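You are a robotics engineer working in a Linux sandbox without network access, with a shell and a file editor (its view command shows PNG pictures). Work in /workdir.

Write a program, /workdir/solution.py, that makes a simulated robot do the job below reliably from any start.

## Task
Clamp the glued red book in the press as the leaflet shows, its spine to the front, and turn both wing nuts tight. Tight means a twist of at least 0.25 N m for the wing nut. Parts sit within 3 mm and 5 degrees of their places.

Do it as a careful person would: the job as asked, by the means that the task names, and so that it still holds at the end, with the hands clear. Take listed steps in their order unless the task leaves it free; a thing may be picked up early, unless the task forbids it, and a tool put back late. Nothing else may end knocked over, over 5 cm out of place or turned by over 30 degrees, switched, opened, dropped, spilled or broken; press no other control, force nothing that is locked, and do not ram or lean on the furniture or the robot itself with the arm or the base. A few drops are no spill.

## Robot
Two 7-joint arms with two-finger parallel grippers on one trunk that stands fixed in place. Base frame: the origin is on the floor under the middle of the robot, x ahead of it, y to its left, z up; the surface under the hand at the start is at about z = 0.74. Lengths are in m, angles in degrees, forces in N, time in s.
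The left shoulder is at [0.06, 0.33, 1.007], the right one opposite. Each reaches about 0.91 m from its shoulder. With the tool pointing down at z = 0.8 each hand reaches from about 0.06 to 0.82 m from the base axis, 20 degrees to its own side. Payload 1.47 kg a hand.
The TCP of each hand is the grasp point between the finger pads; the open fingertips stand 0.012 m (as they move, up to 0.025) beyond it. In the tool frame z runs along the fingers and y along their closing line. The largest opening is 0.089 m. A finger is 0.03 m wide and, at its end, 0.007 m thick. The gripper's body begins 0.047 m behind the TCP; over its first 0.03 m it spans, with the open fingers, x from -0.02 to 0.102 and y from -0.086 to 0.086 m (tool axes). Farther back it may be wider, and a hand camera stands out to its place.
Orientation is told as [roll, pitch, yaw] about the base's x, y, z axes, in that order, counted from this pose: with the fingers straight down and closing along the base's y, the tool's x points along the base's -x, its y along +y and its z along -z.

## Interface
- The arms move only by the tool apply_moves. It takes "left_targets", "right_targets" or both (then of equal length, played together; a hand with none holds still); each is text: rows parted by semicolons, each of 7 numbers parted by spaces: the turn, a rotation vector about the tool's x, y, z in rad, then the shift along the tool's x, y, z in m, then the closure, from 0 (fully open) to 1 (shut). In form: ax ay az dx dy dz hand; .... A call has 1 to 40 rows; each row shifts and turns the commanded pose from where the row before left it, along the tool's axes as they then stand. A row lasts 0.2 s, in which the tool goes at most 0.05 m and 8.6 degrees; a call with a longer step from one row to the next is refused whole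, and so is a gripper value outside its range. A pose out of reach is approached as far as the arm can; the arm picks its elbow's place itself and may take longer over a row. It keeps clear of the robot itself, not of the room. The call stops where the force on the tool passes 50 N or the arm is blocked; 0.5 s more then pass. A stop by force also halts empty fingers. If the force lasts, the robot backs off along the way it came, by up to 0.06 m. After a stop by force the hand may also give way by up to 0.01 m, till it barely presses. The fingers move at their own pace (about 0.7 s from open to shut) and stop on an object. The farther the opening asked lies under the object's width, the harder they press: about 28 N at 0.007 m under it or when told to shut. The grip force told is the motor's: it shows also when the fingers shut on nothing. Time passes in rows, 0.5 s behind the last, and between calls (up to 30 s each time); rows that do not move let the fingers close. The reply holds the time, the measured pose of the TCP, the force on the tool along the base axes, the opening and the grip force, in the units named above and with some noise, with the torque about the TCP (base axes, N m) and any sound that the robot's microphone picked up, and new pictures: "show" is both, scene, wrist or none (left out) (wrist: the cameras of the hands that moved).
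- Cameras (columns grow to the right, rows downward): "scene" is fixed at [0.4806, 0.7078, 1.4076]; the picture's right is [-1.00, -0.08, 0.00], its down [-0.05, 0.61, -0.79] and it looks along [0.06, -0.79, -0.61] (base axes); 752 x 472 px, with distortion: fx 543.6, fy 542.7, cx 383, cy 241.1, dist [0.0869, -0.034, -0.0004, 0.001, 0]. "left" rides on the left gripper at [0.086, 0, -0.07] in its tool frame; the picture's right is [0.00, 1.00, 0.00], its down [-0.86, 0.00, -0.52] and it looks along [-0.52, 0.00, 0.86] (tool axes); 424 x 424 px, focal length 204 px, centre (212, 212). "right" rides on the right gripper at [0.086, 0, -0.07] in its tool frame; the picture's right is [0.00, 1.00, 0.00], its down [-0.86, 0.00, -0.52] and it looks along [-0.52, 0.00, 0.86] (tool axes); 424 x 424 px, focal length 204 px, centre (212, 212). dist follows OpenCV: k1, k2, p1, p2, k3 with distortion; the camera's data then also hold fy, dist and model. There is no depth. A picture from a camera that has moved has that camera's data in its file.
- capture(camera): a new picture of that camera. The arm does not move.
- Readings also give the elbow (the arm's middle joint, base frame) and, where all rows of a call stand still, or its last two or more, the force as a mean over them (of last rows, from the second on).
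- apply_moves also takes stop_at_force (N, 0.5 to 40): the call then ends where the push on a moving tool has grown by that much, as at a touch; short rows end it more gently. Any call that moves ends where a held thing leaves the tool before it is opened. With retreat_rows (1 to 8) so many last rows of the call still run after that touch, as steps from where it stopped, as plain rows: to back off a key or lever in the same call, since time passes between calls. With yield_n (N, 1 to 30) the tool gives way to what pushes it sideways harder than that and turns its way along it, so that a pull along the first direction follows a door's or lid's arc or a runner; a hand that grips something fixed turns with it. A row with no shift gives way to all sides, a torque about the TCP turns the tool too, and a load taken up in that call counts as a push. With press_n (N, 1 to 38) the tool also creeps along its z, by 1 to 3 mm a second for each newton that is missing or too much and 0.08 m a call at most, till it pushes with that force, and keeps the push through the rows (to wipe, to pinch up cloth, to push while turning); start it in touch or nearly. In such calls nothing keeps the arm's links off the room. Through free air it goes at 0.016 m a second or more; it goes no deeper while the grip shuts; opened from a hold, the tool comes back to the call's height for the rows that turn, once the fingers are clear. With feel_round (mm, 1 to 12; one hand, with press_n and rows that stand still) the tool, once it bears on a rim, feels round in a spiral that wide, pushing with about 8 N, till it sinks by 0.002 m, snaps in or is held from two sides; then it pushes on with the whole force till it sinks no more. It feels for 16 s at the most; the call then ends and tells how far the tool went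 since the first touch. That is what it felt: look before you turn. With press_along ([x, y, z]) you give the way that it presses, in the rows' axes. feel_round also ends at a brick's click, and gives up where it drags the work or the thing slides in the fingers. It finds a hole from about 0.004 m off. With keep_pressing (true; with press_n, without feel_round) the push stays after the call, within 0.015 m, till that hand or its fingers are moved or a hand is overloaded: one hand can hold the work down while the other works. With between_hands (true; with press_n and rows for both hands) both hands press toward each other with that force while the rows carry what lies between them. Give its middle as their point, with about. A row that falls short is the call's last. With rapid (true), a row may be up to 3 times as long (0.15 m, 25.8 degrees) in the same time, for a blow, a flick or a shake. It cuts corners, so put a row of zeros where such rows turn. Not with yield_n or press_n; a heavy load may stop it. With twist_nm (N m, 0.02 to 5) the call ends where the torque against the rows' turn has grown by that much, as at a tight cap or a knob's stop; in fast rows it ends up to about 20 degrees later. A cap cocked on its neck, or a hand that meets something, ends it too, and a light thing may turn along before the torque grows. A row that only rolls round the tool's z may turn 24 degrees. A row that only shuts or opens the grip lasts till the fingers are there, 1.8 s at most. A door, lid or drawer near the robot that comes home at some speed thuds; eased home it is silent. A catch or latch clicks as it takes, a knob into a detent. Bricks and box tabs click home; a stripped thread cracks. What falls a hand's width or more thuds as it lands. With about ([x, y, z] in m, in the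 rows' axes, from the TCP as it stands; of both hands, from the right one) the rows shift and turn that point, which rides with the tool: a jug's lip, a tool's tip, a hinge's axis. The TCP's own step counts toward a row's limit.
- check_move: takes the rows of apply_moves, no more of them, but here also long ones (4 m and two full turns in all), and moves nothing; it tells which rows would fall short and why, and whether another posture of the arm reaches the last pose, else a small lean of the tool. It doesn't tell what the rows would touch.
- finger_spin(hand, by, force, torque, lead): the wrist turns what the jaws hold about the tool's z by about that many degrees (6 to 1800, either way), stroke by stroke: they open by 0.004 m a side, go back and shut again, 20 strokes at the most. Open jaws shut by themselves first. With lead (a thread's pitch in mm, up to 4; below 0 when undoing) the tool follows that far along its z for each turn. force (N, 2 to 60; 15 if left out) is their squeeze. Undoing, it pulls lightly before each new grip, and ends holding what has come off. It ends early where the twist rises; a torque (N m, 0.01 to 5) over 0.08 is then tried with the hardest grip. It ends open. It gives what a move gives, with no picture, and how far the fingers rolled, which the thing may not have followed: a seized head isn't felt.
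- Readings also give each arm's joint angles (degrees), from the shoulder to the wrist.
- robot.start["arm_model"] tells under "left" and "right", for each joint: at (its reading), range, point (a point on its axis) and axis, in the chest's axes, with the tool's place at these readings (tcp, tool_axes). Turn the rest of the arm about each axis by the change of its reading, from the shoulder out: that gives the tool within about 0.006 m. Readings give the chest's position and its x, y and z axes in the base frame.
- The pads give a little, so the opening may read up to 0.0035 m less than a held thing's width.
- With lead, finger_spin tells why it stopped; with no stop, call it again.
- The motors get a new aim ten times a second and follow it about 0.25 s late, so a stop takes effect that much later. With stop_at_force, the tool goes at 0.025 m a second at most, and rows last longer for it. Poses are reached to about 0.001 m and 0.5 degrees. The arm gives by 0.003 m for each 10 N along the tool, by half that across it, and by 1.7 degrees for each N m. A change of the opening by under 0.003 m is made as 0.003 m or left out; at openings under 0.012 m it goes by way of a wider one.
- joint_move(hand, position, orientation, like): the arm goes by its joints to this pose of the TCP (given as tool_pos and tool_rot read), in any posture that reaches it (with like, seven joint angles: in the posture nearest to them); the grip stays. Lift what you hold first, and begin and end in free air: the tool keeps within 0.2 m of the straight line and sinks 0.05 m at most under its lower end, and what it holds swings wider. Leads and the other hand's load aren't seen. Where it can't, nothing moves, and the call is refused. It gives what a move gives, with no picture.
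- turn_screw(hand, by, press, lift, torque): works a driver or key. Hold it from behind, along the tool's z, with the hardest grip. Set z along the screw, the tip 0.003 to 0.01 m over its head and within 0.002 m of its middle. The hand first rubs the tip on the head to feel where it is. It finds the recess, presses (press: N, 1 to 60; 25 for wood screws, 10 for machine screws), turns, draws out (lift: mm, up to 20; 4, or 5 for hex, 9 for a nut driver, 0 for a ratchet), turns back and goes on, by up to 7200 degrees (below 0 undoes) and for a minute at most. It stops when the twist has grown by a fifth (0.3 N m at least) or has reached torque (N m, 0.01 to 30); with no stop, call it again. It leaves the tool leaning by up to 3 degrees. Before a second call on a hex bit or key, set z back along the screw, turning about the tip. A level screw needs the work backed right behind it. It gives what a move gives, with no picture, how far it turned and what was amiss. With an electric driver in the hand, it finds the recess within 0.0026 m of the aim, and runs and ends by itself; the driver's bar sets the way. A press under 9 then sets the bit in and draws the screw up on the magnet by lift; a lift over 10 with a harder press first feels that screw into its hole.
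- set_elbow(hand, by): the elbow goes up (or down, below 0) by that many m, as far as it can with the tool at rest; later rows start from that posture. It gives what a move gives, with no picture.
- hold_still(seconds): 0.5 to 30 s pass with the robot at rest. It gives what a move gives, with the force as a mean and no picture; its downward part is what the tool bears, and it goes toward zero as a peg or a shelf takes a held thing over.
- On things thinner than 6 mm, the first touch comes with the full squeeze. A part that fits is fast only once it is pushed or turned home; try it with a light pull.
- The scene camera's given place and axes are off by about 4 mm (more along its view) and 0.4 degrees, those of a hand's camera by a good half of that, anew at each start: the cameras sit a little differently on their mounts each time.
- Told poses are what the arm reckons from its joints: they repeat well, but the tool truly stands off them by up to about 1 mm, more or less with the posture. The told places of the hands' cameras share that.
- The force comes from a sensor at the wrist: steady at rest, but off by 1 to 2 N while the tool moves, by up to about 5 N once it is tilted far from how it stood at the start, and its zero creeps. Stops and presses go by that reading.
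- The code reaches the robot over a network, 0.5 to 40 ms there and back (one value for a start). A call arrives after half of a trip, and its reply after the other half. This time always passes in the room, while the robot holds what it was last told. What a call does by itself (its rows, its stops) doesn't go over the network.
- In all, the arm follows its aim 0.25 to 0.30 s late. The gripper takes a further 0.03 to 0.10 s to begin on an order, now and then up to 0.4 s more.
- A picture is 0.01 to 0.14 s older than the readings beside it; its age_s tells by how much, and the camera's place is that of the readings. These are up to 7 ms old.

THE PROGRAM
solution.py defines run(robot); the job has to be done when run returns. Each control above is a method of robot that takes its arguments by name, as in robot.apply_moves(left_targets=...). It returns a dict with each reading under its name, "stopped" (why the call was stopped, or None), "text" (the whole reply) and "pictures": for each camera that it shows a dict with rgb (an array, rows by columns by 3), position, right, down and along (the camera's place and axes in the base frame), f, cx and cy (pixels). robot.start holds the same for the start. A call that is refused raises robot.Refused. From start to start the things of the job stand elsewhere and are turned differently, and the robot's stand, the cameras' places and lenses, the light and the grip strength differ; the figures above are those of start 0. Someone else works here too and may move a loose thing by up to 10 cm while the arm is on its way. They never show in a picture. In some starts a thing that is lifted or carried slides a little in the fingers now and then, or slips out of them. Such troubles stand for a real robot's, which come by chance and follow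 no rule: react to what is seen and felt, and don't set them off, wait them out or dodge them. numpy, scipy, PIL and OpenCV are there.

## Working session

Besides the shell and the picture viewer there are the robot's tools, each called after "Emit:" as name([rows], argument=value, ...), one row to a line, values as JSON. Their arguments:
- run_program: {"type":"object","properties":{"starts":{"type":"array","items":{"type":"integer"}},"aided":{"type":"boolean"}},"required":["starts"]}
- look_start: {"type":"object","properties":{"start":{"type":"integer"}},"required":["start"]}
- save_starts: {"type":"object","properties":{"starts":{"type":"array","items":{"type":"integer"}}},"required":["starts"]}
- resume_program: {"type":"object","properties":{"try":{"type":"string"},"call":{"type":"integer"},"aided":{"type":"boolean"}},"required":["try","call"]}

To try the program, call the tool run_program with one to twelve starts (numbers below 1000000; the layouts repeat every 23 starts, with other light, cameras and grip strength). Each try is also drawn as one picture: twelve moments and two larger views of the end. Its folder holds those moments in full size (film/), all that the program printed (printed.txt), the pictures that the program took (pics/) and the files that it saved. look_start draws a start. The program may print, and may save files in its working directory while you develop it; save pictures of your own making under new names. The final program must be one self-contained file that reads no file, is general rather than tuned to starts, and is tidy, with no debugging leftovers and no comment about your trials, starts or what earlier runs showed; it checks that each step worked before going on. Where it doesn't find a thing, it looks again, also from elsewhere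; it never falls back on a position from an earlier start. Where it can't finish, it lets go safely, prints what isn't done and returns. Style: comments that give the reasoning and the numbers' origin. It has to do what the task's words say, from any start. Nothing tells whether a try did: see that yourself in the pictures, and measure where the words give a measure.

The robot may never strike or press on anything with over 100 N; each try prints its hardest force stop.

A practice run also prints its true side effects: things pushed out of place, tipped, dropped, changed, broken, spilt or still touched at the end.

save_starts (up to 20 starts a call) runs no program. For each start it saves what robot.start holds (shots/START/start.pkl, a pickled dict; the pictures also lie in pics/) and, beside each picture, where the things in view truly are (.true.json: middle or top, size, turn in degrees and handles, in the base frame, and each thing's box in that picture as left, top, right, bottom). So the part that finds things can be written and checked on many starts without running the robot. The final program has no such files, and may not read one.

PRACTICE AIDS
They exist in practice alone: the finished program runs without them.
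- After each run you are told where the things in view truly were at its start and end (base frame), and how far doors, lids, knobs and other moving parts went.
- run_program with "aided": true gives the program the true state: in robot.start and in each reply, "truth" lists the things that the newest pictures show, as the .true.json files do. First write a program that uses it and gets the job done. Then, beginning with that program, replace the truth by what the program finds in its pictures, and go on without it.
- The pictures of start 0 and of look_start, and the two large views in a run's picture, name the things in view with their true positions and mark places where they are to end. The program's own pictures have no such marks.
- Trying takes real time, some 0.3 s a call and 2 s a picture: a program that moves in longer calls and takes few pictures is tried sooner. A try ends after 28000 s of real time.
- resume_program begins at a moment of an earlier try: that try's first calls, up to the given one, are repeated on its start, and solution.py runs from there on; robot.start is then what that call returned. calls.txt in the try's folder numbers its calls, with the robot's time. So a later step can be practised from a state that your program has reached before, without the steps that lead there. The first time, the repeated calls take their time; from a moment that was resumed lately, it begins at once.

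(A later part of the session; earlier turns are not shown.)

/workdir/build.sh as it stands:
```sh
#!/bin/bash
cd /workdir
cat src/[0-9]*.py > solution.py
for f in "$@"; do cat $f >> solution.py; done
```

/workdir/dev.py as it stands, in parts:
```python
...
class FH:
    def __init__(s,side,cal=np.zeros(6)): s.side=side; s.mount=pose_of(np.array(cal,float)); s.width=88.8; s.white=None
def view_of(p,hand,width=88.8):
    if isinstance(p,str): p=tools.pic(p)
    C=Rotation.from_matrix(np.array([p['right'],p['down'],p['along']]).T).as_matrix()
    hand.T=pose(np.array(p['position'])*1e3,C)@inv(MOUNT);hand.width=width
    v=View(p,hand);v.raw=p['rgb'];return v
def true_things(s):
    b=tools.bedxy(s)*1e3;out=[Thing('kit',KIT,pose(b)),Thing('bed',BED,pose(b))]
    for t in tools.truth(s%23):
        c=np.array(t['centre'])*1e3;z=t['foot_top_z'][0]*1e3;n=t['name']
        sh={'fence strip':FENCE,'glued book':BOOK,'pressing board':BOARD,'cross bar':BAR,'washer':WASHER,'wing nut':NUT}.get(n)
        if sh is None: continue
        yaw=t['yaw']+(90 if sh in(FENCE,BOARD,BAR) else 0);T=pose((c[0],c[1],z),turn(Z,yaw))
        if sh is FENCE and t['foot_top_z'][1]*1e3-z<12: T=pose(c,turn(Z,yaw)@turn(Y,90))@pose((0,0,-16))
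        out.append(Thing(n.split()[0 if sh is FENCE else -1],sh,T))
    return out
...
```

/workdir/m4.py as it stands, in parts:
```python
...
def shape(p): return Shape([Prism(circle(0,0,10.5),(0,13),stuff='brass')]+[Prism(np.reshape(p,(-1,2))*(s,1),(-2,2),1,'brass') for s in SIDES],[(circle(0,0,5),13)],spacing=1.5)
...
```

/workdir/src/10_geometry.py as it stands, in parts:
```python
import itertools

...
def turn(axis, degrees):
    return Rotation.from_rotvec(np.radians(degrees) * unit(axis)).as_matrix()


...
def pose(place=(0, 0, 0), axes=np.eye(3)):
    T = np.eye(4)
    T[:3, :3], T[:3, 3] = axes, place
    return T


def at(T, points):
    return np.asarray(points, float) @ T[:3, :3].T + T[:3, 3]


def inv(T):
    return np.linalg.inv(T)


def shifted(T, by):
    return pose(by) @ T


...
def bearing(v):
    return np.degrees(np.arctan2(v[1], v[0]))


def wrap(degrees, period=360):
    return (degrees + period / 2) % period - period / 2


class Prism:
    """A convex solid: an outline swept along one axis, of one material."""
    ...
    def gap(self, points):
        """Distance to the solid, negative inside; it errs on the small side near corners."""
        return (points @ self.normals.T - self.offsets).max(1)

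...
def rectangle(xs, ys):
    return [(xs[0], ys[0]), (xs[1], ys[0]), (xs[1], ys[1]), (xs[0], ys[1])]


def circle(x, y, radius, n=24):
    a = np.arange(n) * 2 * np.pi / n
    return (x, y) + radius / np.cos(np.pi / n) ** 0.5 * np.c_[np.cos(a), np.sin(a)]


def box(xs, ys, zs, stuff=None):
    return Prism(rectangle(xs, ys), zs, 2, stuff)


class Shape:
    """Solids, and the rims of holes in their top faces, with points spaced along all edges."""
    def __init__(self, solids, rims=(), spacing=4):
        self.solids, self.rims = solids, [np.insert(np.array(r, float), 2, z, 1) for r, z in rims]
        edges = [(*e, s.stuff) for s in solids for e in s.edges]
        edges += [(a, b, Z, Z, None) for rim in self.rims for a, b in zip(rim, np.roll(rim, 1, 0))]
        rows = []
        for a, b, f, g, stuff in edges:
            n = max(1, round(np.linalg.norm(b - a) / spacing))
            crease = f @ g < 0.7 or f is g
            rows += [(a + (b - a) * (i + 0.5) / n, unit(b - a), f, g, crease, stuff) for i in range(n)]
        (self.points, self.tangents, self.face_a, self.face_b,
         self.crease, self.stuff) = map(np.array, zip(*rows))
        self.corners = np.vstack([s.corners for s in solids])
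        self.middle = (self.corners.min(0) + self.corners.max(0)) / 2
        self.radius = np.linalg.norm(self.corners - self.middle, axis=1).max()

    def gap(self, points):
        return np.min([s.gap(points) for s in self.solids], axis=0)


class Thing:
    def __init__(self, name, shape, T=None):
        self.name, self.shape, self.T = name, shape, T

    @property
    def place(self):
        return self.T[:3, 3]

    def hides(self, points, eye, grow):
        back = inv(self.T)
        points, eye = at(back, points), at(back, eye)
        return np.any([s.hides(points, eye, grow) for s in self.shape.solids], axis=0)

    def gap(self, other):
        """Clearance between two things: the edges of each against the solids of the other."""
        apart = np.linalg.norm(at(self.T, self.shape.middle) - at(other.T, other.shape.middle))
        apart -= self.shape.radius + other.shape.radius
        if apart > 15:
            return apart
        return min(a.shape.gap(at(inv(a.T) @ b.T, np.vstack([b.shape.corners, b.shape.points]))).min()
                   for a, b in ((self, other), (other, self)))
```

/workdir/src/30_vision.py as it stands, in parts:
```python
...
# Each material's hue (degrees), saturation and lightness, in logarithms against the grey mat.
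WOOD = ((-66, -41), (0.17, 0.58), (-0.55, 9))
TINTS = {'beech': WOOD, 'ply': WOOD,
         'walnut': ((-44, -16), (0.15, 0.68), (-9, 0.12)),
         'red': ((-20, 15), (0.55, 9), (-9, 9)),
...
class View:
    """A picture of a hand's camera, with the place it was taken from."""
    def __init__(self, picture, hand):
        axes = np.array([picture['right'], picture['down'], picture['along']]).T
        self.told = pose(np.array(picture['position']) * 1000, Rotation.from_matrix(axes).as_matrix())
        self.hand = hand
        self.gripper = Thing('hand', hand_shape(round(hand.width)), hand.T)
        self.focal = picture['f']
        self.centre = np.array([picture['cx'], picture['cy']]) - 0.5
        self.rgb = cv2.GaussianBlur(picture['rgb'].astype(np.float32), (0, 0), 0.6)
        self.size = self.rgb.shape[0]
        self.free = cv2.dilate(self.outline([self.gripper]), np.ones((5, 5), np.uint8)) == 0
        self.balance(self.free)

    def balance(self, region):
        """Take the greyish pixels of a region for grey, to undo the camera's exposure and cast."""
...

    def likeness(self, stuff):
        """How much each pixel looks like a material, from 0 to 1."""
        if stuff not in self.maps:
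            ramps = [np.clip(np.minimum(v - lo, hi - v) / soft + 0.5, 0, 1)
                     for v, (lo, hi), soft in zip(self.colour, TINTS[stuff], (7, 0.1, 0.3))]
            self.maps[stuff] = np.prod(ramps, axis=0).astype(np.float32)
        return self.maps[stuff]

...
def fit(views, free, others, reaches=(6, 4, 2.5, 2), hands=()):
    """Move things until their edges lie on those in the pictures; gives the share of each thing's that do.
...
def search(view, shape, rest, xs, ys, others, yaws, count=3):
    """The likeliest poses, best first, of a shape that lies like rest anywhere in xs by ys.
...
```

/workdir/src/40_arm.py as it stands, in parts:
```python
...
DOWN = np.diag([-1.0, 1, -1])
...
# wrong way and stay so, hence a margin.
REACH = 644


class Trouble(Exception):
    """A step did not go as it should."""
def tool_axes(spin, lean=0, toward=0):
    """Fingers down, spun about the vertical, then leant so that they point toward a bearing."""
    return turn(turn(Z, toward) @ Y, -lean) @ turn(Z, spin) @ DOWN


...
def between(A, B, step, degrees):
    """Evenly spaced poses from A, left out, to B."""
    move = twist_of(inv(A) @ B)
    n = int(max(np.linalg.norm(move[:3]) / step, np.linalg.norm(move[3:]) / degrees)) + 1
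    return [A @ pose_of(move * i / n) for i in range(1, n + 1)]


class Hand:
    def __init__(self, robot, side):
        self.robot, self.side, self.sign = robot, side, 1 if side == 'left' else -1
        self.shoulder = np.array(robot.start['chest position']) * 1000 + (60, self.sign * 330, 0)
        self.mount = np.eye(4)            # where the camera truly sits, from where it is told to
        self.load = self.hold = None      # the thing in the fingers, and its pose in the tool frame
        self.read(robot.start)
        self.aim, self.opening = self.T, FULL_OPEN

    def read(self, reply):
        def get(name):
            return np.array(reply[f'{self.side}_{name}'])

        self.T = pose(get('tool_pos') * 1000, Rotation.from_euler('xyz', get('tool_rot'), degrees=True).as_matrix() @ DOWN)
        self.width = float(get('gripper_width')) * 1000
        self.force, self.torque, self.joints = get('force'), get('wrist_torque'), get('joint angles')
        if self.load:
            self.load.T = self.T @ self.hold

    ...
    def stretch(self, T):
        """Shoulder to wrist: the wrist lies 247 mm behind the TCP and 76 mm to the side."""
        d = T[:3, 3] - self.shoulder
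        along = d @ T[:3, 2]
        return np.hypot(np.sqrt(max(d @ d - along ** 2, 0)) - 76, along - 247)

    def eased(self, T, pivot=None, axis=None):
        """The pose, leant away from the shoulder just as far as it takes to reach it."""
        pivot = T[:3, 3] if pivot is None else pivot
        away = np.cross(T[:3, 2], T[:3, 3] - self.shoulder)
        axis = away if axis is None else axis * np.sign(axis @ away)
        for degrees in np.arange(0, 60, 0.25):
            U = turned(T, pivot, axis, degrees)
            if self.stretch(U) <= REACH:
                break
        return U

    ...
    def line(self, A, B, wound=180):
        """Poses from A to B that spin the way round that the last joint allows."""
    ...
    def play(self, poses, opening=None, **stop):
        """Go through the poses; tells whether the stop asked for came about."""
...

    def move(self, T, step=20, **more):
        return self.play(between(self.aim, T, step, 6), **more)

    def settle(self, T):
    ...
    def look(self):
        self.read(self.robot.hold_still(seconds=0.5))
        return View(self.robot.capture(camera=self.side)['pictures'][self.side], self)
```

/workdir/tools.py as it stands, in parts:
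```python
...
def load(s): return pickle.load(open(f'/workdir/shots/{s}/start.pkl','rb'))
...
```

View /workdir/v/a.png

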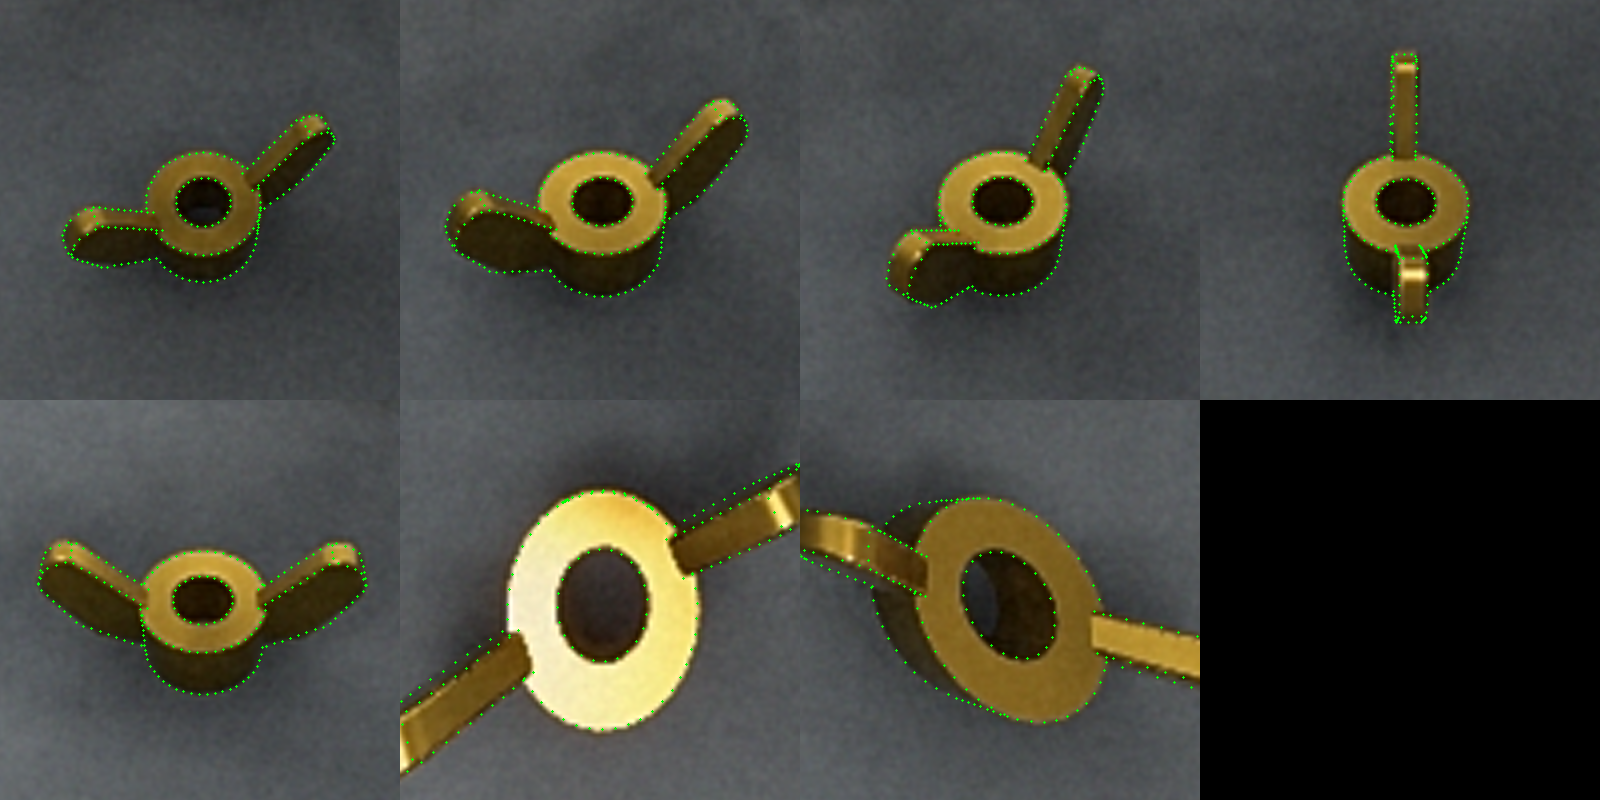

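```bash
cd /workdir
python3 - <<'E'
p='src/10_geometry.py';s=open(p).read()
a=s.index("        self.middle = ");b=s.index("class Thing")
s=s[:a]+'''        self.low, self.high = self.corners.min(0), self.corners.max(0)
        self.middle = (self.low + self.high) / 2
        self.radius = np.linalg.norm(self.corners - self.middle, axis=1).max()

    def touches(self, points, margin):
        points = points[((points > self.low - margin) & (points < self.high + margin)).all(1)]
        return len(points) > 0 and any(s.gap(points).min() < margin for s in self.solids)


'''+s[b:]
a=s.index("    def gap(self, other):")
s=s[:a]+'''    def touches(self, other, margin):
        """Whether the edges of either come within the margin of the other's solids."""
        apart = np.linalg.norm(at(self.T, self.shape.middle) - at(other.T, other.shape.middle))
        return apart < self.shape.radius + other.shape.radius + margin and any(
            a.shape.touches(at(inv(a.T) @ b.T, np.vstack([b.shape.corners, b.shape.points])), margin)
            for a, b in ((self, other), (other, self)))
'''
open(p,'w').write(s)
E
cat > src/20_kit.py <<'E'


# ---------------------------------------------------------------------------- the kit and the hand
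# Sizes were measured on the parts. The bed's frame lies on the mat midway between the rods, with x
# toward the fence and y along the rods' line. A part's frame lies under its middle, with y along it.

SIDES = (1, -1)
QUADRANTS = list(itertools.product(SIDES, SIDES))
MAT_X, MAT_Y, MAT_THICK = (-205, 95), (-420, 420), 9
BED_FRONT, BED_TOP = -45.4, 46
ROD_Y, ROD_TOP = 105, 129
SLOT_X, SLOT_FLOOR = 52.6, 34
BOOK_WIDE, BOOK_TOP, BOARD_TOP, BAR_TOP, WASHER_TOP = 108, 70, 96, 118, 120
STRIP_TOP = 8

# The mat with what is fixed on it: pegs for fence and book, strips for the washers, stops for the bed.
KIT = Shape([box(MAT_X, MAT_Y, (-MAT_THICK, 0), 'mat')] +
            [box((-177 + a * 5, -177 + a * 12), (270 + b * 26, 270 + b * 44), (0, 10), 'beech') for a, b in QUADRANTS] +
            [box((40 + a * 13, 40 + a * 21), (270 + b * 41, 270 + b * 59), (0, 30), 'beech') for a, b in QUADRANTS] +
            [box((-77, -37), (y - 7.7, y + 7.7), (0, STRIP_TOP), 'beech') for y in (-220, -320)] +
            [box((a * x, a * 82.8), (b * y, b * 127.5), (0, 4.7), 'beech')
             for a, b in QUADRANTS for x, y in ((75.7, 96), (51, 120.8))], spacing=7)
SLOT = (rectangle((46.9, 58.5), (-61.7, 61.7)), BED_TOP)
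BED = Shape([box((BED_FRONT, 67.8), (-125, 125), (22, BED_TOP), 'beech')] +
            [box((-75, 75), (s * 91, s * 119), (0, 22), 'beech') for s in SIDES] +
            [Prism(circle(0, s * ROD_Y, 5, 12), (BED_TOP, ROD_TOP - 0.5)) for s in SIDES], [SLOT])
STATION = Shape(KIT.solids + BED.solids, [SLOT], spacing=5)
# The table, and the space behind the mat in which the leaflet leans back.
ROOM = Shape([box((-250, 500), (-700, 700), (-60, -MAT_THICK)),
              Prism([(112, -9), (245, 270), (500, 270), (500, -9)], (-700, 700), 1)], spacing=100)

FENCE = Shape([box((-4, 4), (-60, 60), (0, 32), 'walnut')])
BOOK = Shape([box((-12, 12), (-76, 76), (0, 105.3), 'red')])      # without the spine's rounding
BOARD = Shape([box((-47, 47), (-80, 80), (0, 10), 'beech'), box((-17.75, 17.75), (-65, 65), (10, 26), 'beech')])
BAR = Shape([box((-19, 19), (-125, 125), (0, 22), 'walnut')], [(circle(0, s * ROD_Y, 5.35), 22) for s in SIDES])
WASHER = Shape([Prism(circle(0, 0, 15, 36), (0, 2))], [(circle(0, 0, 5.2), 2)])
WING = np.array([(9, 1.2), (21, 8.7), (26, 18.7), (24.3, 23), (20, 25), (8.7, 12.7)])
NUT = Shape([Prism(circle(0, 0, 10.5), (0, 13), stuff='brass')] +
            [Prism(WING * (s, 1), (-1.7, 1.7), 0, 'brass') for s in SIDES], [(circle(0, 0, 5), 13)], spacing=2.5)

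FULL_OPEN = 88.8
HALF_FINGER = 15


def tip_beyond(width):
    """How far the fingertips stand beyond the TCP: they swing on 55 mm links."""
    return np.sqrt(55 ** 2 - (width / 2 - 9.3) ** 2) - 30


@functools.cache
def hand_shape(width, with_camera=True):
    """The gripper at an opening, in its tool frame."""
    y, z = width / 2, tip_beyond(width)
    out, back = (np.interp(width, (0, 24, FULL_OPEN), v) for v in ((52, 63, 87), (-38, -45, -68)))
    finger = np.array([(y, z), (y + 7, z), (y + 13, z - 11), (y + 13, z - 45), (y, z - 45)])
    links = np.array([(y + 5, z - 45), (y + 13, z - 30), (y + 27, z - 38), (out, back), (out, back - 14), (20, -90)])
    solids = [box((-36, 36), (-51, 51), (-155, -48)), box((-57, -36), (-17, 17), (-119, -82)),
              box((-48, 48), (-48, 48), (-290, -155))]
    solids += [Prism(side * (s, 1), (-half, half), 0) for s in SIDES for side, half in ((finger, HALF_FINGER), (links, 14))]
    return Shape(solids + [box((36, 112), (-23, 23), (-102, -62))] * with_camera, spacing=6)
E
sed -i 's/^import itertools/import functools\nimport itertools/' src/10_geometry.py
python3 - <<'E'
p='/workdir/src/30_vision.py';s=open(p).read()
s=s.replace('''WOOD = ((-66, -41), (0.17, 0.58), (-0.55, 9))
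TINTS = {'beech': WOOD, 'ply': WOOD,
''','''TINTS = {'beech': ((-66, -41), (0.17, 0.58), (-0.55, 9)),
''')
s=s.replace("self.told = pose(","self.told = hand.base @ pose(").replace("hand_shape(round(hand.width))","hand_shape(round(hand.width), False)")
a=s.index("        self.balance(self.free)");b=s.index("    def likeness")
s=s[:a]+'''        # Mat, floor and gripper are all grey, which undoes the camera's exposure and cast.
        log = np.log(self.rgb + 8)
        grey = log[(abs(log[..., 0] - log[..., 2] + 0.11) < 0.22) & (log[..., 1] > 4) & self.free]
        red, green, blue = np.moveaxis(log - (np.median(grey, 0) if len(grey) > 500 else (4.49, 4.57, 4.6)), 2, 0)
        self.colour = np.degrees(np.arctan2(blue - green, red - green)), np.hypot(blue - green, red - green), green
        self.maps = {}

'''+s[b:]
open(p,'w').write(s)
p='/workdir/src/40_arm.py';s=open(p).read()
s=s.replace("        self.load = self.hold = None ","        self.base = np.eye(4)             # makes this arm's reckoning agree with the other's\n        self.load = self.hold = None ")
s=s.replace("self.T = pose(get('tool_pos') * 1000, Rotation.from_euler('xyz', get('tool_rot'), degrees=True).as_matrix() @ DOWN)",
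"axes = Rotation.from_euler('xyz', get('tool_rot'), degrees=True).as_matrix() @ DOWN\n        self.T = self.base @ pose(get('tool_pos') * 1000, axes)")
s=s.replace('''        pivot = T[:3, 3] if pivot is None else pivot
''','''        if pivot is None:
            pivot = (T @ self.hold if self.load else T)[:3, 3]
''')
s=s.replace('''    def move(self, T, step=20, **more):
        return self.play(between(self.aim, T, step, 6), **more)
''','''    def straight(self, A, B, step=20):
        return [self.eased(T) for T in between(A, B, step, 6)]

    def move(self, T, step=20, **more):
        return self.play(self.straight(self.aim, T, step), **more)

    def feel(self, T, force):
        """Go toward a pose until the hand meets something; tells whether it did."""
        return self.move(T, 2.5, stop_at_force=force)
''')
s=s.replace("REACH = 644\n","REACH = 644\n")
s=s.replace("            if self.stretch(U) <= REACH:","            if self.stretch(U) <= reach:").replace("def eased(self, T, pivot=None, axis=None):","def eased(self, T, pivot=None, axis=None, reach=REACH + 1.5):")
open(p,'w').write(s)
p='/workdir/dev.py';s=open(p).read()
s=s.replace("s.white=None","s.base=np.eye(4)").replace("(90 if sh in(FENCE,BOARD,BAR) else 0)","(90 if sh in(FENCE,BOARD,BAR,NUT) else 0)")
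open(p,'w').write(s)
E
cat > src/50_bench.py <<'E'


# ---------------------------------------------------------------------------- knowing the bench

# How far a thing may be off from where it is thought to be, as shifts and turns in its own axes.
RESTING = (8, 8, 0.2, 0.1, 0.1, 8)
IN_LOCATORS = (1.5, 1.5, 0.1, 0.03, 0.03, 0.7)
IN_FINGERS = (0.6, 6, 4, 6, 0.6, 0.6)
# A thing counts as seen where this share of its edges is.
SEEN = 0.55

# The fence may also lie on its face.
FLAT = pose((-16, 0, 4), turn(Y, 90))
# Places of the TCP over the bed's frame for the left hand, with spin, lean and its bearing. The first
# three see the bed from three sides, which tells the camera's mount; the others see the hand's side.
LOOKOUTS = [((-90, 120, 200), 60, 20, -70), ((-70, 0, 200), 160, 35, -15), ((-70, -60, 210), 250, 15, 60),
            ((-170, 290, 200), 180, 25, 0), ((-130, 380, 190), 90, 25, -90)]
MORE_LOOKOUTS = [((-190, 90, 200), 150, 25, -30), ((-40, 300, 210), 170, 30, -10), ((-150, 430, 200), 200, 25, 20)]
# Loose things other than the book are at most 32 mm high; hands and loads travel well above that.
CLUTTER = Shape([box((-400, 400), (-700, 700), (-60, 33))], spacing=200)


class Bench:
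    """Where things are, and how a hand gets about among them."""

    def __init__(self, robot):
        self.robot = robot
        self.left, self.right = self.hands = Hand(robot, 'left'), Hand(robot, 'right')
        self.kit, self.bed = Thing('mat', KIT), Thing('bed', BED)
        self.book, self.board = Thing('book', BOOK), Thing('pressing board', BOARD)
        self.bar, self.fence = Thing('cross bar', BAR), Thing('fence', FENCE)
        self.washers = [Thing('washer', WASHER) for _ in SIDES]
        self.nuts = [Thing('wing nut', NUT) for _ in SIDES]
        self.parts = [self.book, self.board, self.bar, self.fence, *self.nuts, *self.washers]
        self.seats = {}                   # the parts that are in the press, in the bed's frame
        self.out = set(self.hands)        # the hands that are not parked

    def things(self, *but):
        return [t for t in (self.kit, self.bed, *self.parts) if t.T is not None and t not in but]

    def on_bed(self, T):
        return inv(self.bed.T) @ T

    # Getting about

    def clear(self, T, opening, margin, but=(), load=None, more=()):
        """Whether the hand at this pose, and its load, keep a margin from everything else."""
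        bodies = [Thing('hand', hand_shape(round(opening)), T)] + [load] * (load is not None)
        others = [Thing('room', ROOM, self.kit.T), *self.things(*but), *more]
        return not any(body.touches(other, margin) for body in bodies for other in others)

    def travel(self, hand, goal, opening=None):
        """Up, across as low as is safe, and down."""
        for other in self.out - {hand}:
            self.park(other)
        self.out.add(hand)
        wide = hand.width if opening is None else max(hand.width, opening)
        clutter = [Thing('clutter', CLUTTER, self.kit.T)]
        for level in self.kit.place[2] + np.arange(70, 400, 20):
            A, B = (shifted(T, Z * max(0, level - T[2, 3])) for T in (hand.aim, goal))
            across = hand.line(A, B, hand.joints[6] + 180)
            if all(self.clear(T, wide, 12, [hand.load], hand.load and Thing('load', hand.load.shape, T @ hand.hold), clutter)
                   for T in [hand.eased(A), *across]):
                break
        else:
            raise Trouble('there is no free way for the hand')
        hand.play(hand.straight(hand.aim, A))
        hand.play(across + hand.straight(B, goal), opening)

    def park(self, hand):
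        """Aside of the kit and high, where the other arm has the whole bench to itself."""
        out, self.out = self.out - {hand}, set()
        try:
            self.travel(hand, pose(hand.shoulder + (320, hand.sign * 120, -7), tool_axes(hand.sign * 90)))
            self.out = set()
        finally:
            self.out |= out

    def look_from(self, hand, lookout):
        (x, y, z), spin, lean, toward = lookout
        self.travel(hand, pose(at(self.kit.T, (x, hand.sign * y, z)), tool_axes(hand.sign * spin, lean, hand.sign * toward)),
                    FULL_OPEN)
        return hand.look()

    # Finding things

    def survey(self):
        """Find the press, calibrate both cameras on it, and find the parts."""
        self.kit.T = self.guess_press()
        self.park(self.left)
        for hand in (self.right, self.left):
            views = [self.look_from(hand, lookout) for lookout in LOOKOUTS]
            T = self.calibrate(hand, views)
            if self.bed.T is None:
                self.kit.T = self.bed.T = T
            else:
                hand.base = self.kit.T @ inv(T)
                hand.T, hand.aim = hand.base @ hand.T, hand.base @ hand.aim
                for view in views:
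                    view.told, view.gripper.T = hand.base @ view.told, hand.base @ view.gripper.T
            ys = sorted((hand.sign * 480, hand.sign * -60))
            for part, view in itertools.product(self.parts, (views[3], views[4], views[0])):
                if part.T is None:
                    self.spot(part, view, (-280, 110), ys, views)

    def guess_press(self):
        """The bed roughly: in the first pictures, else from higher up. The mat lies on the table at 740."""
        views = [View(self.robot.start['pictures'][hand.side], hand) for hand in self.hands]
        for hand in (*self.hands, None):
            found = [f for view in views
                     for f in search(view, BED, pose((0, 0, 740 + MAT_THICK)), (480, 880), (-300, 300), [], range(-18, 19, 6), 1)]
            score, T = max(found, key=lambda f: f[0], default=(0, None))
            if score > 0.45:
                return T
            if hand:
                hand.play(hand.line(hand.aim, pose((430, hand.sign * 200, 1120), tool_axes(hand.sign * 20, 15)),
                                    hand.joints[6] + 180))
                views = [hand.look()]
        raise Trouble('the press is not in sight')

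    def calibrate(self, hand, views):
        """Fit the camera's mount so that all views agree on one pose of bed and mat; gives that pose."""
        x, y, z = self.kit.place
        guesses = [f for view in views[:3]
                   for f in search(view, BED, pose((0, 0, z)), (x - 100, x + 100), (y - 100, y + 100), [], range(-18, 19, 3), 2)]
        for _, T in sorted(guesses, key=lambda f: -f[0]):
            station, hand.mount = Thing('station', STATION, T), np.eye(4)
            share, = fit(views, {station: (20, 20, 2, 0.05, 0.05, 5)}, self.things(self.kit, self.bed),
                         (12, 8, 5, 3, 2, 2), [hand])
            if share > 0.65:
                return station.T
        raise Trouble(f'the {hand.side} camera does not make out the press')

    def levels(self, part):
        """The tops that a part may rest on: height and extent in the bed's frame."""
        stack = BOARD_TOP if self.board in self.seats else BOOK_TOP if self.book in self.seats else BED_TOP
        tops = [(0, MAT_X, MAT_Y), (-MAT_THICK, (-300, 150), (-520, 520)), (stack, (-60, 70), (-125, 125))]
        return tops + [(STRIP_TOP, (-80, -34), (-335, -205))] * (part.shape is WASHER)

    def spot(self, part, view, xs, ys, views=None):
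        """Search a picture for a part within xs by ys of the bed's frame; tells whether it is there."""
        others = self.things(part)
        yaws = [0] if part.shape is WASHER else np.arange(0, 180, np.clip(600 // part.shape.radius, 5, 15))
        best = 0
        for (level, top_x, top_y), rest in itertools.product(self.levels(part), [np.eye(4)] + [FLAT] * (part is self.fence)):
            low, high = np.maximum([xs[0], ys[0]], [top_x[0], top_y[0]]), np.minimum([xs[1], ys[1]], [top_x[1], top_y[1]])
            if (high - low < 10).any():
                continue
            area = at(self.kit.T, [(x, y, level) for x, y in rectangle(*np.c_[low, high])])
            masks = [t for t in others if t is not self.kit and t.T[2, 3] + t.shape.high[2] > area[0, 2] + 5 and
                     not (t is self.bed and level > STRIP_TOP)]
            for score, T in search(view, part.shape, shifted(rest, Z * area[:, 2].mean()),
                                   *np.c_[area.min(0), area.max(0)][:2], masks, yaws):
                trial = Thing(part.name, part.shape, T)
                if score < 0.3:
                    break
                share, = fit(views or [view], {trial: self.resting(trial)}, others, (9, 6, 4, 2.5, 2))
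                x, y, _ = at(inv(self.kit.T) @ trial.T, part.shape.middle)
                if level < 0 and MAT_X[0] + 3 < x < MAT_X[1] and MAT_Y[0] + 3 < y < MAT_Y[1] - 3:
                    continue
                if share > SEEN and share + score / 4 > best and not any(trial.touches(t, -3) for t in others):
                    best, part.T = share + score / 4, trial.T
        return best > 0

    @staticmethod
    def resting(part):
        """RESTING for a part whichever of its faces is down."""
        return np.abs(np.reshape(RESTING, (2, 3)) @ np.eye(3)[np.argsort(abs(part.T[2, :3]), kind='stable')]).ravel()

    def follow(self, part, view):
        """Refine a part's pose in a picture, or search that for it; tells whether it is seen."""
        last, part.T = part.T, None
        trial = Thing(part.name, part.shape, last)
        if fit([view], {trial: self.resting(trial)}, self.things())[0] > SEEN:
            part.T = trial.T
            return True
        x, y, _ = (inv(self.kit.T) @ last)[:3, 3]
        return self.spot(part, view, (x - 130, x + 130), (y - 130, y + 130))

    def find(self, hand, part):
        """Look for a part all over the bench, from one lookout after another."""
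        part.T = None
        other, = set(self.hands) - {hand}
        for looker, lookout in itertools.product((hand, other), LOOKOUTS[3:] + LOOKOUTS[:2] + MORE_LOOKOUTS):
            if self.spot(part, self.look_from(looker, lookout), (-300, 150), (-520, 520)):
                return
        raise Trouble(f'the {part.name} is nowhere to be seen')

    def watch_press(self, view):
        """Take the bed's pose anew: it has play, and each posture of an arm reckons a little differently."""
        fit([view], {self.bed: IN_LOCATORS}, self.things(self.bed), (4, 2.5, 2))
        for part, seat in self.seats.items():
            part.T = self.bed.T @ seat
E
./build.sh
cat > t3.py <<'E'
from dev import *
import time,sys
class FB(Bench):
    def __init__(s,d):
        s.d=d;S.Hand=lambda r,side: FH(side);Bench.__init__(s,None);s.n={}
        for h in s.hands: h.sign=1 if h.side=='left' else -1;h.aim=np.eye(4)
    def guess_press(s): return shifted(true_things(int(s.d.split('start')[1]))[0].T,(20,-10,0))
    def park(s,h): pass
    def look_from(s,h,l):
        s.n[h]=s.n.get(h,0)+1;return view_of(sorted(glob.glob(s.d+f'/pics/*{h.side}.png'))[s.n[h]],h)
for d in sorted(glob.glob(sys.argv[1])):
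    t0=time.time();B=FB(d);B.survey();th=true_things(int(d.split('start')[1]));out=''
    for p in B.parts:
        if p.T is None: out+=f' {p.name}:MISSING';continue
        t=min([t for t in th if t.shape is p.shape],key=lambda t:np.linalg.norm(t.place-p.place),default=None)
        if t is None: out+=' notruth';continue
        e=at(inv(B.kit.T)@p.T,p.shape.middle)-at(inv(th[0].T)@t.T,p.shape.middle);a=wrap(bearing(p.T[:3,1])-bearing(t.T[:3,1]),180)*(p.shape is not WASHER)
        out+=f' {p.name[:2]}:{np.linalg.norm(e):.1f}/{a:.0f}'
    print(d[-7:],out,f'{time.time()-t0:.0f}s')
E
python3 t3.py 'runs/020*'
```

```text
start15  bo:0.6/-1 pr:0.3/0 cr:0.1/0 fe:364.7/0 wi:0.2/-1 wi:0.2/-1 wa:0.4/0 wa:0.4/0 61s
start17  bo:0.4/-0 pr:0.4/-0 cr:0.5/-1 fe:0.3/0 wi:0.3/-0 wi:0.2/0 wa:0.2/0 wa:0.2/0 68s
_start5  bo:0.5/-0 pr:0.2/-0 cr:0.2/-0 fe:0.6/-0 wi:0.3/0 wi:0.5/0 wa:0.2/-0 wa:0.2/-0 69s
_start7  bo:0.6/-0 pr:0.2/0 cr:0.1/0 fe:0.5/0 wi:0.2/-0 wi:0.2/-0 wa:0.2/0 wa:0.2/0 69s
```

```bash
cd /workdir && ls && cat build.sh && wc -l src/*.py && cat src/10_geometry.py src/20_kit.py
```

```text
build.sh
dev.py
explib.py
head.sh
m1.pkl
m1.py
m2.py
m3.py
m4.py
meas.py
pics
runs
seq1.py
seq2.py
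seq3.py
seq4.py
seq5.py
shots
solution.py
src
start0
t1.py
t2.py
t3.py
tools.py
v
x_survey.py
#!/bin/bash
cd /workdir
cat src/[0-9]*.py > solution.py
for f in "$@"; do cat $f >> solution.py; done
  143 src/10_geometry.py
   60 src/20_kit.py
  217 src/30_vision.py
  140 src/40_arm.py
  193 src/50_bench.py
  753 total
import functools
import itertools

import cv2
import numpy as np
from scipy.spatial.transform import Rotation

X, Y, Z = np.eye(3)


# ---------------------------------------------------------------------------- geometry

def turn(axis, degrees):
    return Rotation.from_rotvec(np.radians(degrees) * unit(axis)).as_matrix()


def unit(v):
    return v / (np.linalg.norm(v, axis=-1, keepdims=True) + 1e-12)


def pose(place=(0, 0, 0), axes=np.eye(3)):
    T = np.eye(4)
    T[:3, :3], T[:3, 3] = axes, place
    return T


def at(T, points):
    return np.asarray(points, float) @ T[:3, :3].T + T[:3, 3]


def inv(T):
    return np.linalg.inv(T)


def shifted(T, by):
    return pose(by) @ T


def turned(T, point, axis, degrees):
    return pose(point, turn(axis, degrees)) @ pose(-np.asarray(point)) @ T


def twist_of(T):
    """Shift and rotation vector of a pose, as six numbers."""
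    return np.r_[T[:3, 3], Rotation.from_matrix(T[:3, :3]).as_rotvec(degrees=True)]


def pose_of(twist):
    return pose(twist[:3], Rotation.from_rotvec(twist[3:], degrees=True).as_matrix())


def bearing(v):
    return np.degrees(np.arctan2(v[1], v[0]))


def wrap(degrees, period=360):
    return (degrees + period / 2) % period - period / 2


class Prism:
    """A convex solid: an outline swept along one axis, of one material."""

    def __init__(self, outline, span, axis=2, stuff=None):
        ring = np.array(outline, float)
        n = len(ring)
        side = unit((np.roll(ring, -1, 0) - ring)[:, ::-1] * [1, -1])
        side *= np.sign(side[0] @ (ring[0] - ring.mean(0)))
        self.corners = np.vstack([np.insert(ring, axis, w, 1) for w in sorted(span)])
        self.normals = np.vstack([np.insert(side, axis, 0, 1), -np.eye(3)[axis], np.eye(3)[axis]])
        self.offsets = (self.corners @ self.normals.T).max(0)
        self.stuff = stuff
        self.edges = [(self.corners[a], self.corners[b], self.normals[f], self.normals[g])
                      for i in range(n) for a, b, f, g in ((i, (i + 1) % n, i, n),
                                                           (n + i, n + (i + 1) % n, i, n + 1),
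                                                           (i, n + i, (i - 1) % n, i))]

    def gap(self, points):
        """Distance to the solid, negative inside; it errs on the small side near corners."""
        return (points @ self.normals.T - self.offsets).max(1)

    def hides(self, points, eye, grow):
        room = self.offsets + grow - points @ self.normals.T
        rate = (eye - points) @ self.normals.T
        t = room / np.where(abs(rate) < 1e-9, 1e-9, rate)
        return np.where(rate < 0, t, 0).max(1) < np.where(rate >= 0, t, 1).min(1)


def rectangle(xs, ys):
    return [(xs[0], ys[0]), (xs[1], ys[0]), (xs[1], ys[1]), (xs[0], ys[1])]


def circle(x, y, radius, n=24):
    a = np.arange(n) * 2 * np.pi / n
    return (x, y) + radius / np.cos(np.pi / n) ** 0.5 * np.c_[np.cos(a), np.sin(a)]


def box(xs, ys, zs, stuff=None):
    return Prism(rectangle(xs, ys), zs, 2, stuff)


class Shape:
    """Solids, and the rims of holes in their top faces, with points spaced along all edges."""

    def __init__(self, solids, rims=(), spacing=4):
        self.solids, self.rims = solids, [np.insert(np.array(r, float), 2, z, 1) for r, z in rims]
        edges = [(*e, s.stuff) for s in solids for e in s.edges]
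        edges += [(a, b, Z, Z, None) for rim in self.rims for a, b in zip(rim, np.roll(rim, 1, 0))]
        rows = []
        for a, b, f, g, stuff in edges:
            n = max(1, round(np.linalg.norm(b - a) / spacing))
            crease = f @ g < 0.7 or f is g
            rows += [(a + (b - a) * (i + 0.5) / n, unit(b - a), f, g, crease, stuff) for i in range(n)]
        (self.points, self.tangents, self.face_a, self.face_b,
         self.crease, self.stuff) = map(np.array, zip(*rows))
        self.corners = np.vstack([s.corners for s in solids])
        self.low, self.high = self.corners.min(0), self.corners.max(0)
        self.middle = (self.low + self.high) / 2
        self.radius = np.linalg.norm(self.corners - self.middle, axis=1).max()

    def touches(self, points, margin):
        points = points[((points > self.low - margin) & (points < self.high + margin)).all(1)]
        return len(points) > 0 and any(s.gap(points).min() < margin for s in self.solids)


class Thing:
    def __init__(self, name, shape, T=None):
        self.name, self.shape, self.T = name, shape, T

    @property
    def place(self):
        return self.T[:3, 3]

    def hides(self, points, eye, grow):
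        back = inv(self.T)
        points, eye = at(back, points), at(back, eye)
        return np.any([s.hides(points, eye, grow) for s in self.shape.solids], axis=0)

    def touches(self, other, margin):
        """Whether the edges of either come within the margin of the other's solids."""
        apart = np.linalg.norm(at(self.T, self.shape.middle) - at(other.T, other.shape.middle))
        return apart < self.shape.radius + other.shape.radius + margin and any(
            a.shape.touches(at(inv(a.T) @ b.T, np.vstack([b.shape.corners, b.shape.points])), margin)
            for a, b in ((self, other), (other, self)))


# ---------------------------------------------------------------------------- the kit and the hand
# Sizes were measured on the parts. The bed's frame lies on the mat midway between the rods, with x
# toward the fence and y along the rods' line. A part's frame lies under its middle, with y along it.

SIDES = (1, -1)
QUADRANTS = list(itertools.product(SIDES, SIDES))
MAT_X, MAT_Y, MAT_THICK = (-205, 95), (-420, 420), 9
BED_FRONT, BED_TOP = -45.4, 46
ROD_Y, ROD_TOP = 105, 129
SLOT_X, SLOT_FLOOR = 52.6, 34
BOOK_WIDE, BOOK_TOP, BOARD_TOP, BAR_TOP, WASHER_TOP = 108, 70, 96, 118, 120
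STRIP_TOP = 8

# The mat with what is fixed on it: pegs for fence and book, strips for the washers, stops for the bed.
KIT = Shape([box(MAT_X, MAT_Y, (-MAT_THICK, 0), 'mat')] +
            [box((-177 + a * 5, -177 + a * 12), (270 + b * 26, 270 + b * 44), (0, 10), 'beech') for a, b in QUADRANTS] +
            [box((40 + a * 13, 40 + a * 21), (270 + b * 41, 270 + b * 59), (0, 30), 'beech') for a, b in QUADRANTS] +
            [box((-77, -37), (y - 7.7, y + 7.7), (0, STRIP_TOP), 'beech') for y in (-220, -320)] +
            [box((a * x, a * 82.8), (b * y, b * 127.5), (0, 4.7), 'beech')
             for a, b in QUADRANTS for x, y in ((75.7, 96), (51, 120.8))], spacing=7)
SLOT = (rectangle((46.9, 58.5), (-61.7, 61.7)), BED_TOP)
BED = Shape([box((BED_FRONT, 67.8), (-125, 125), (22, BED_TOP), 'beech')] +
            [box((-75, 75), (s * 91, s * 119), (0, 22), 'beech') for s in SIDES] +
            [Prism(circle(0, s * ROD_Y, 5, 12), (BED_TOP, ROD_TOP - 0.5)) for s in SIDES], [SLOT])
STATION = Shape(KIT.solids + BED.solids, [SLOT], spacing=5)
# The table, and the space behind the mat in which the leaflet leans back.
ROOM = Shape([box((-250, 500), (-700, 700), (-60, -MAT_THICK)),
              Prism([(112, -9), (245, 270), (500, 270), (500, -9)], (-700, 700), 1)], spacing=100)

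FENCE = Shape([box((-4, 4), (-60, 60), (0, 32), 'walnut')])
BOOK = Shape([box((-12, 12), (-76, 76), (0, 105.3), 'red')])      # without the spine's rounding
BOARD = Shape([box((-47, 47), (-80, 80), (0, 10), 'beech'), box((-17.75, 17.75), (-65, 65), (10, 26), 'beech')])
BAR = Shape([box((-19, 19), (-125, 125), (0, 22), 'walnut')], [(circle(0, s * ROD_Y, 5.35), 22) for s in SIDES])
WASHER = Shape([Prism(circle(0, 0, 15, 36), (0, 2))], [(circle(0, 0, 5.2), 2)])
WING = np.array([(9, 1.2), (21, 8.7), (26, 18.7), (24.3, 23), (20, 25), (8.7, 12.7)])
NUT = Shape([Prism(circle(0, 0, 10.5), (0, 13), stuff='brass')] +
            [Prism(WING * (s, 1), (-1.7, 1.7), 0, 'brass') for s in SIDES], [(circle(0, 0, 5), 13)], spacing=2.5)

FULL_OPEN = 88.8
HALF_FINGER = 15


def tip_beyond(width):
    """How far the fingertips stand beyond the TCP: they swing on 55 mm links."""
    return np.sqrt(55 ** 2 - (width / 2 - 9.3) ** 2) - 30


@functools.cache
def hand_shape(width, with_camera=True):
    """The gripper at an opening, in its tool frame."""
    y, z = width / 2, tip_beyond(width)
    out, back = (np.interp(width, (0, 24, FULL_OPEN), v) for v in ((52, 63, 87), (-38, -45, -68)))
    finger = np.array([(y, z), (y + 7, z), (y + 13, z - 11), (y + 13, z - 45), (y, z - 45)])
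    links = np.array([(y + 5, z - 45), (y + 13, z - 30), (y + 27, z - 38), (out, back), (out, back - 14), (20, -90)])
    solids = [box((-36, 36), (-51, 51), (-155, -48)), box((-57, -36), (-17, 17), (-119, -82)),
              box((-48, 48), (-48, 48), (-290, -155))]
    solids += [Prism(side * (s, 1), (-half, half), 0) for s in SIDES for side, half in ((finger, HALF_FINGER), (links, 14))]
    return Shape(solids + [box((36, 112), (-23, 23), (-102, -62))] * with_camera, spacing=6)
```

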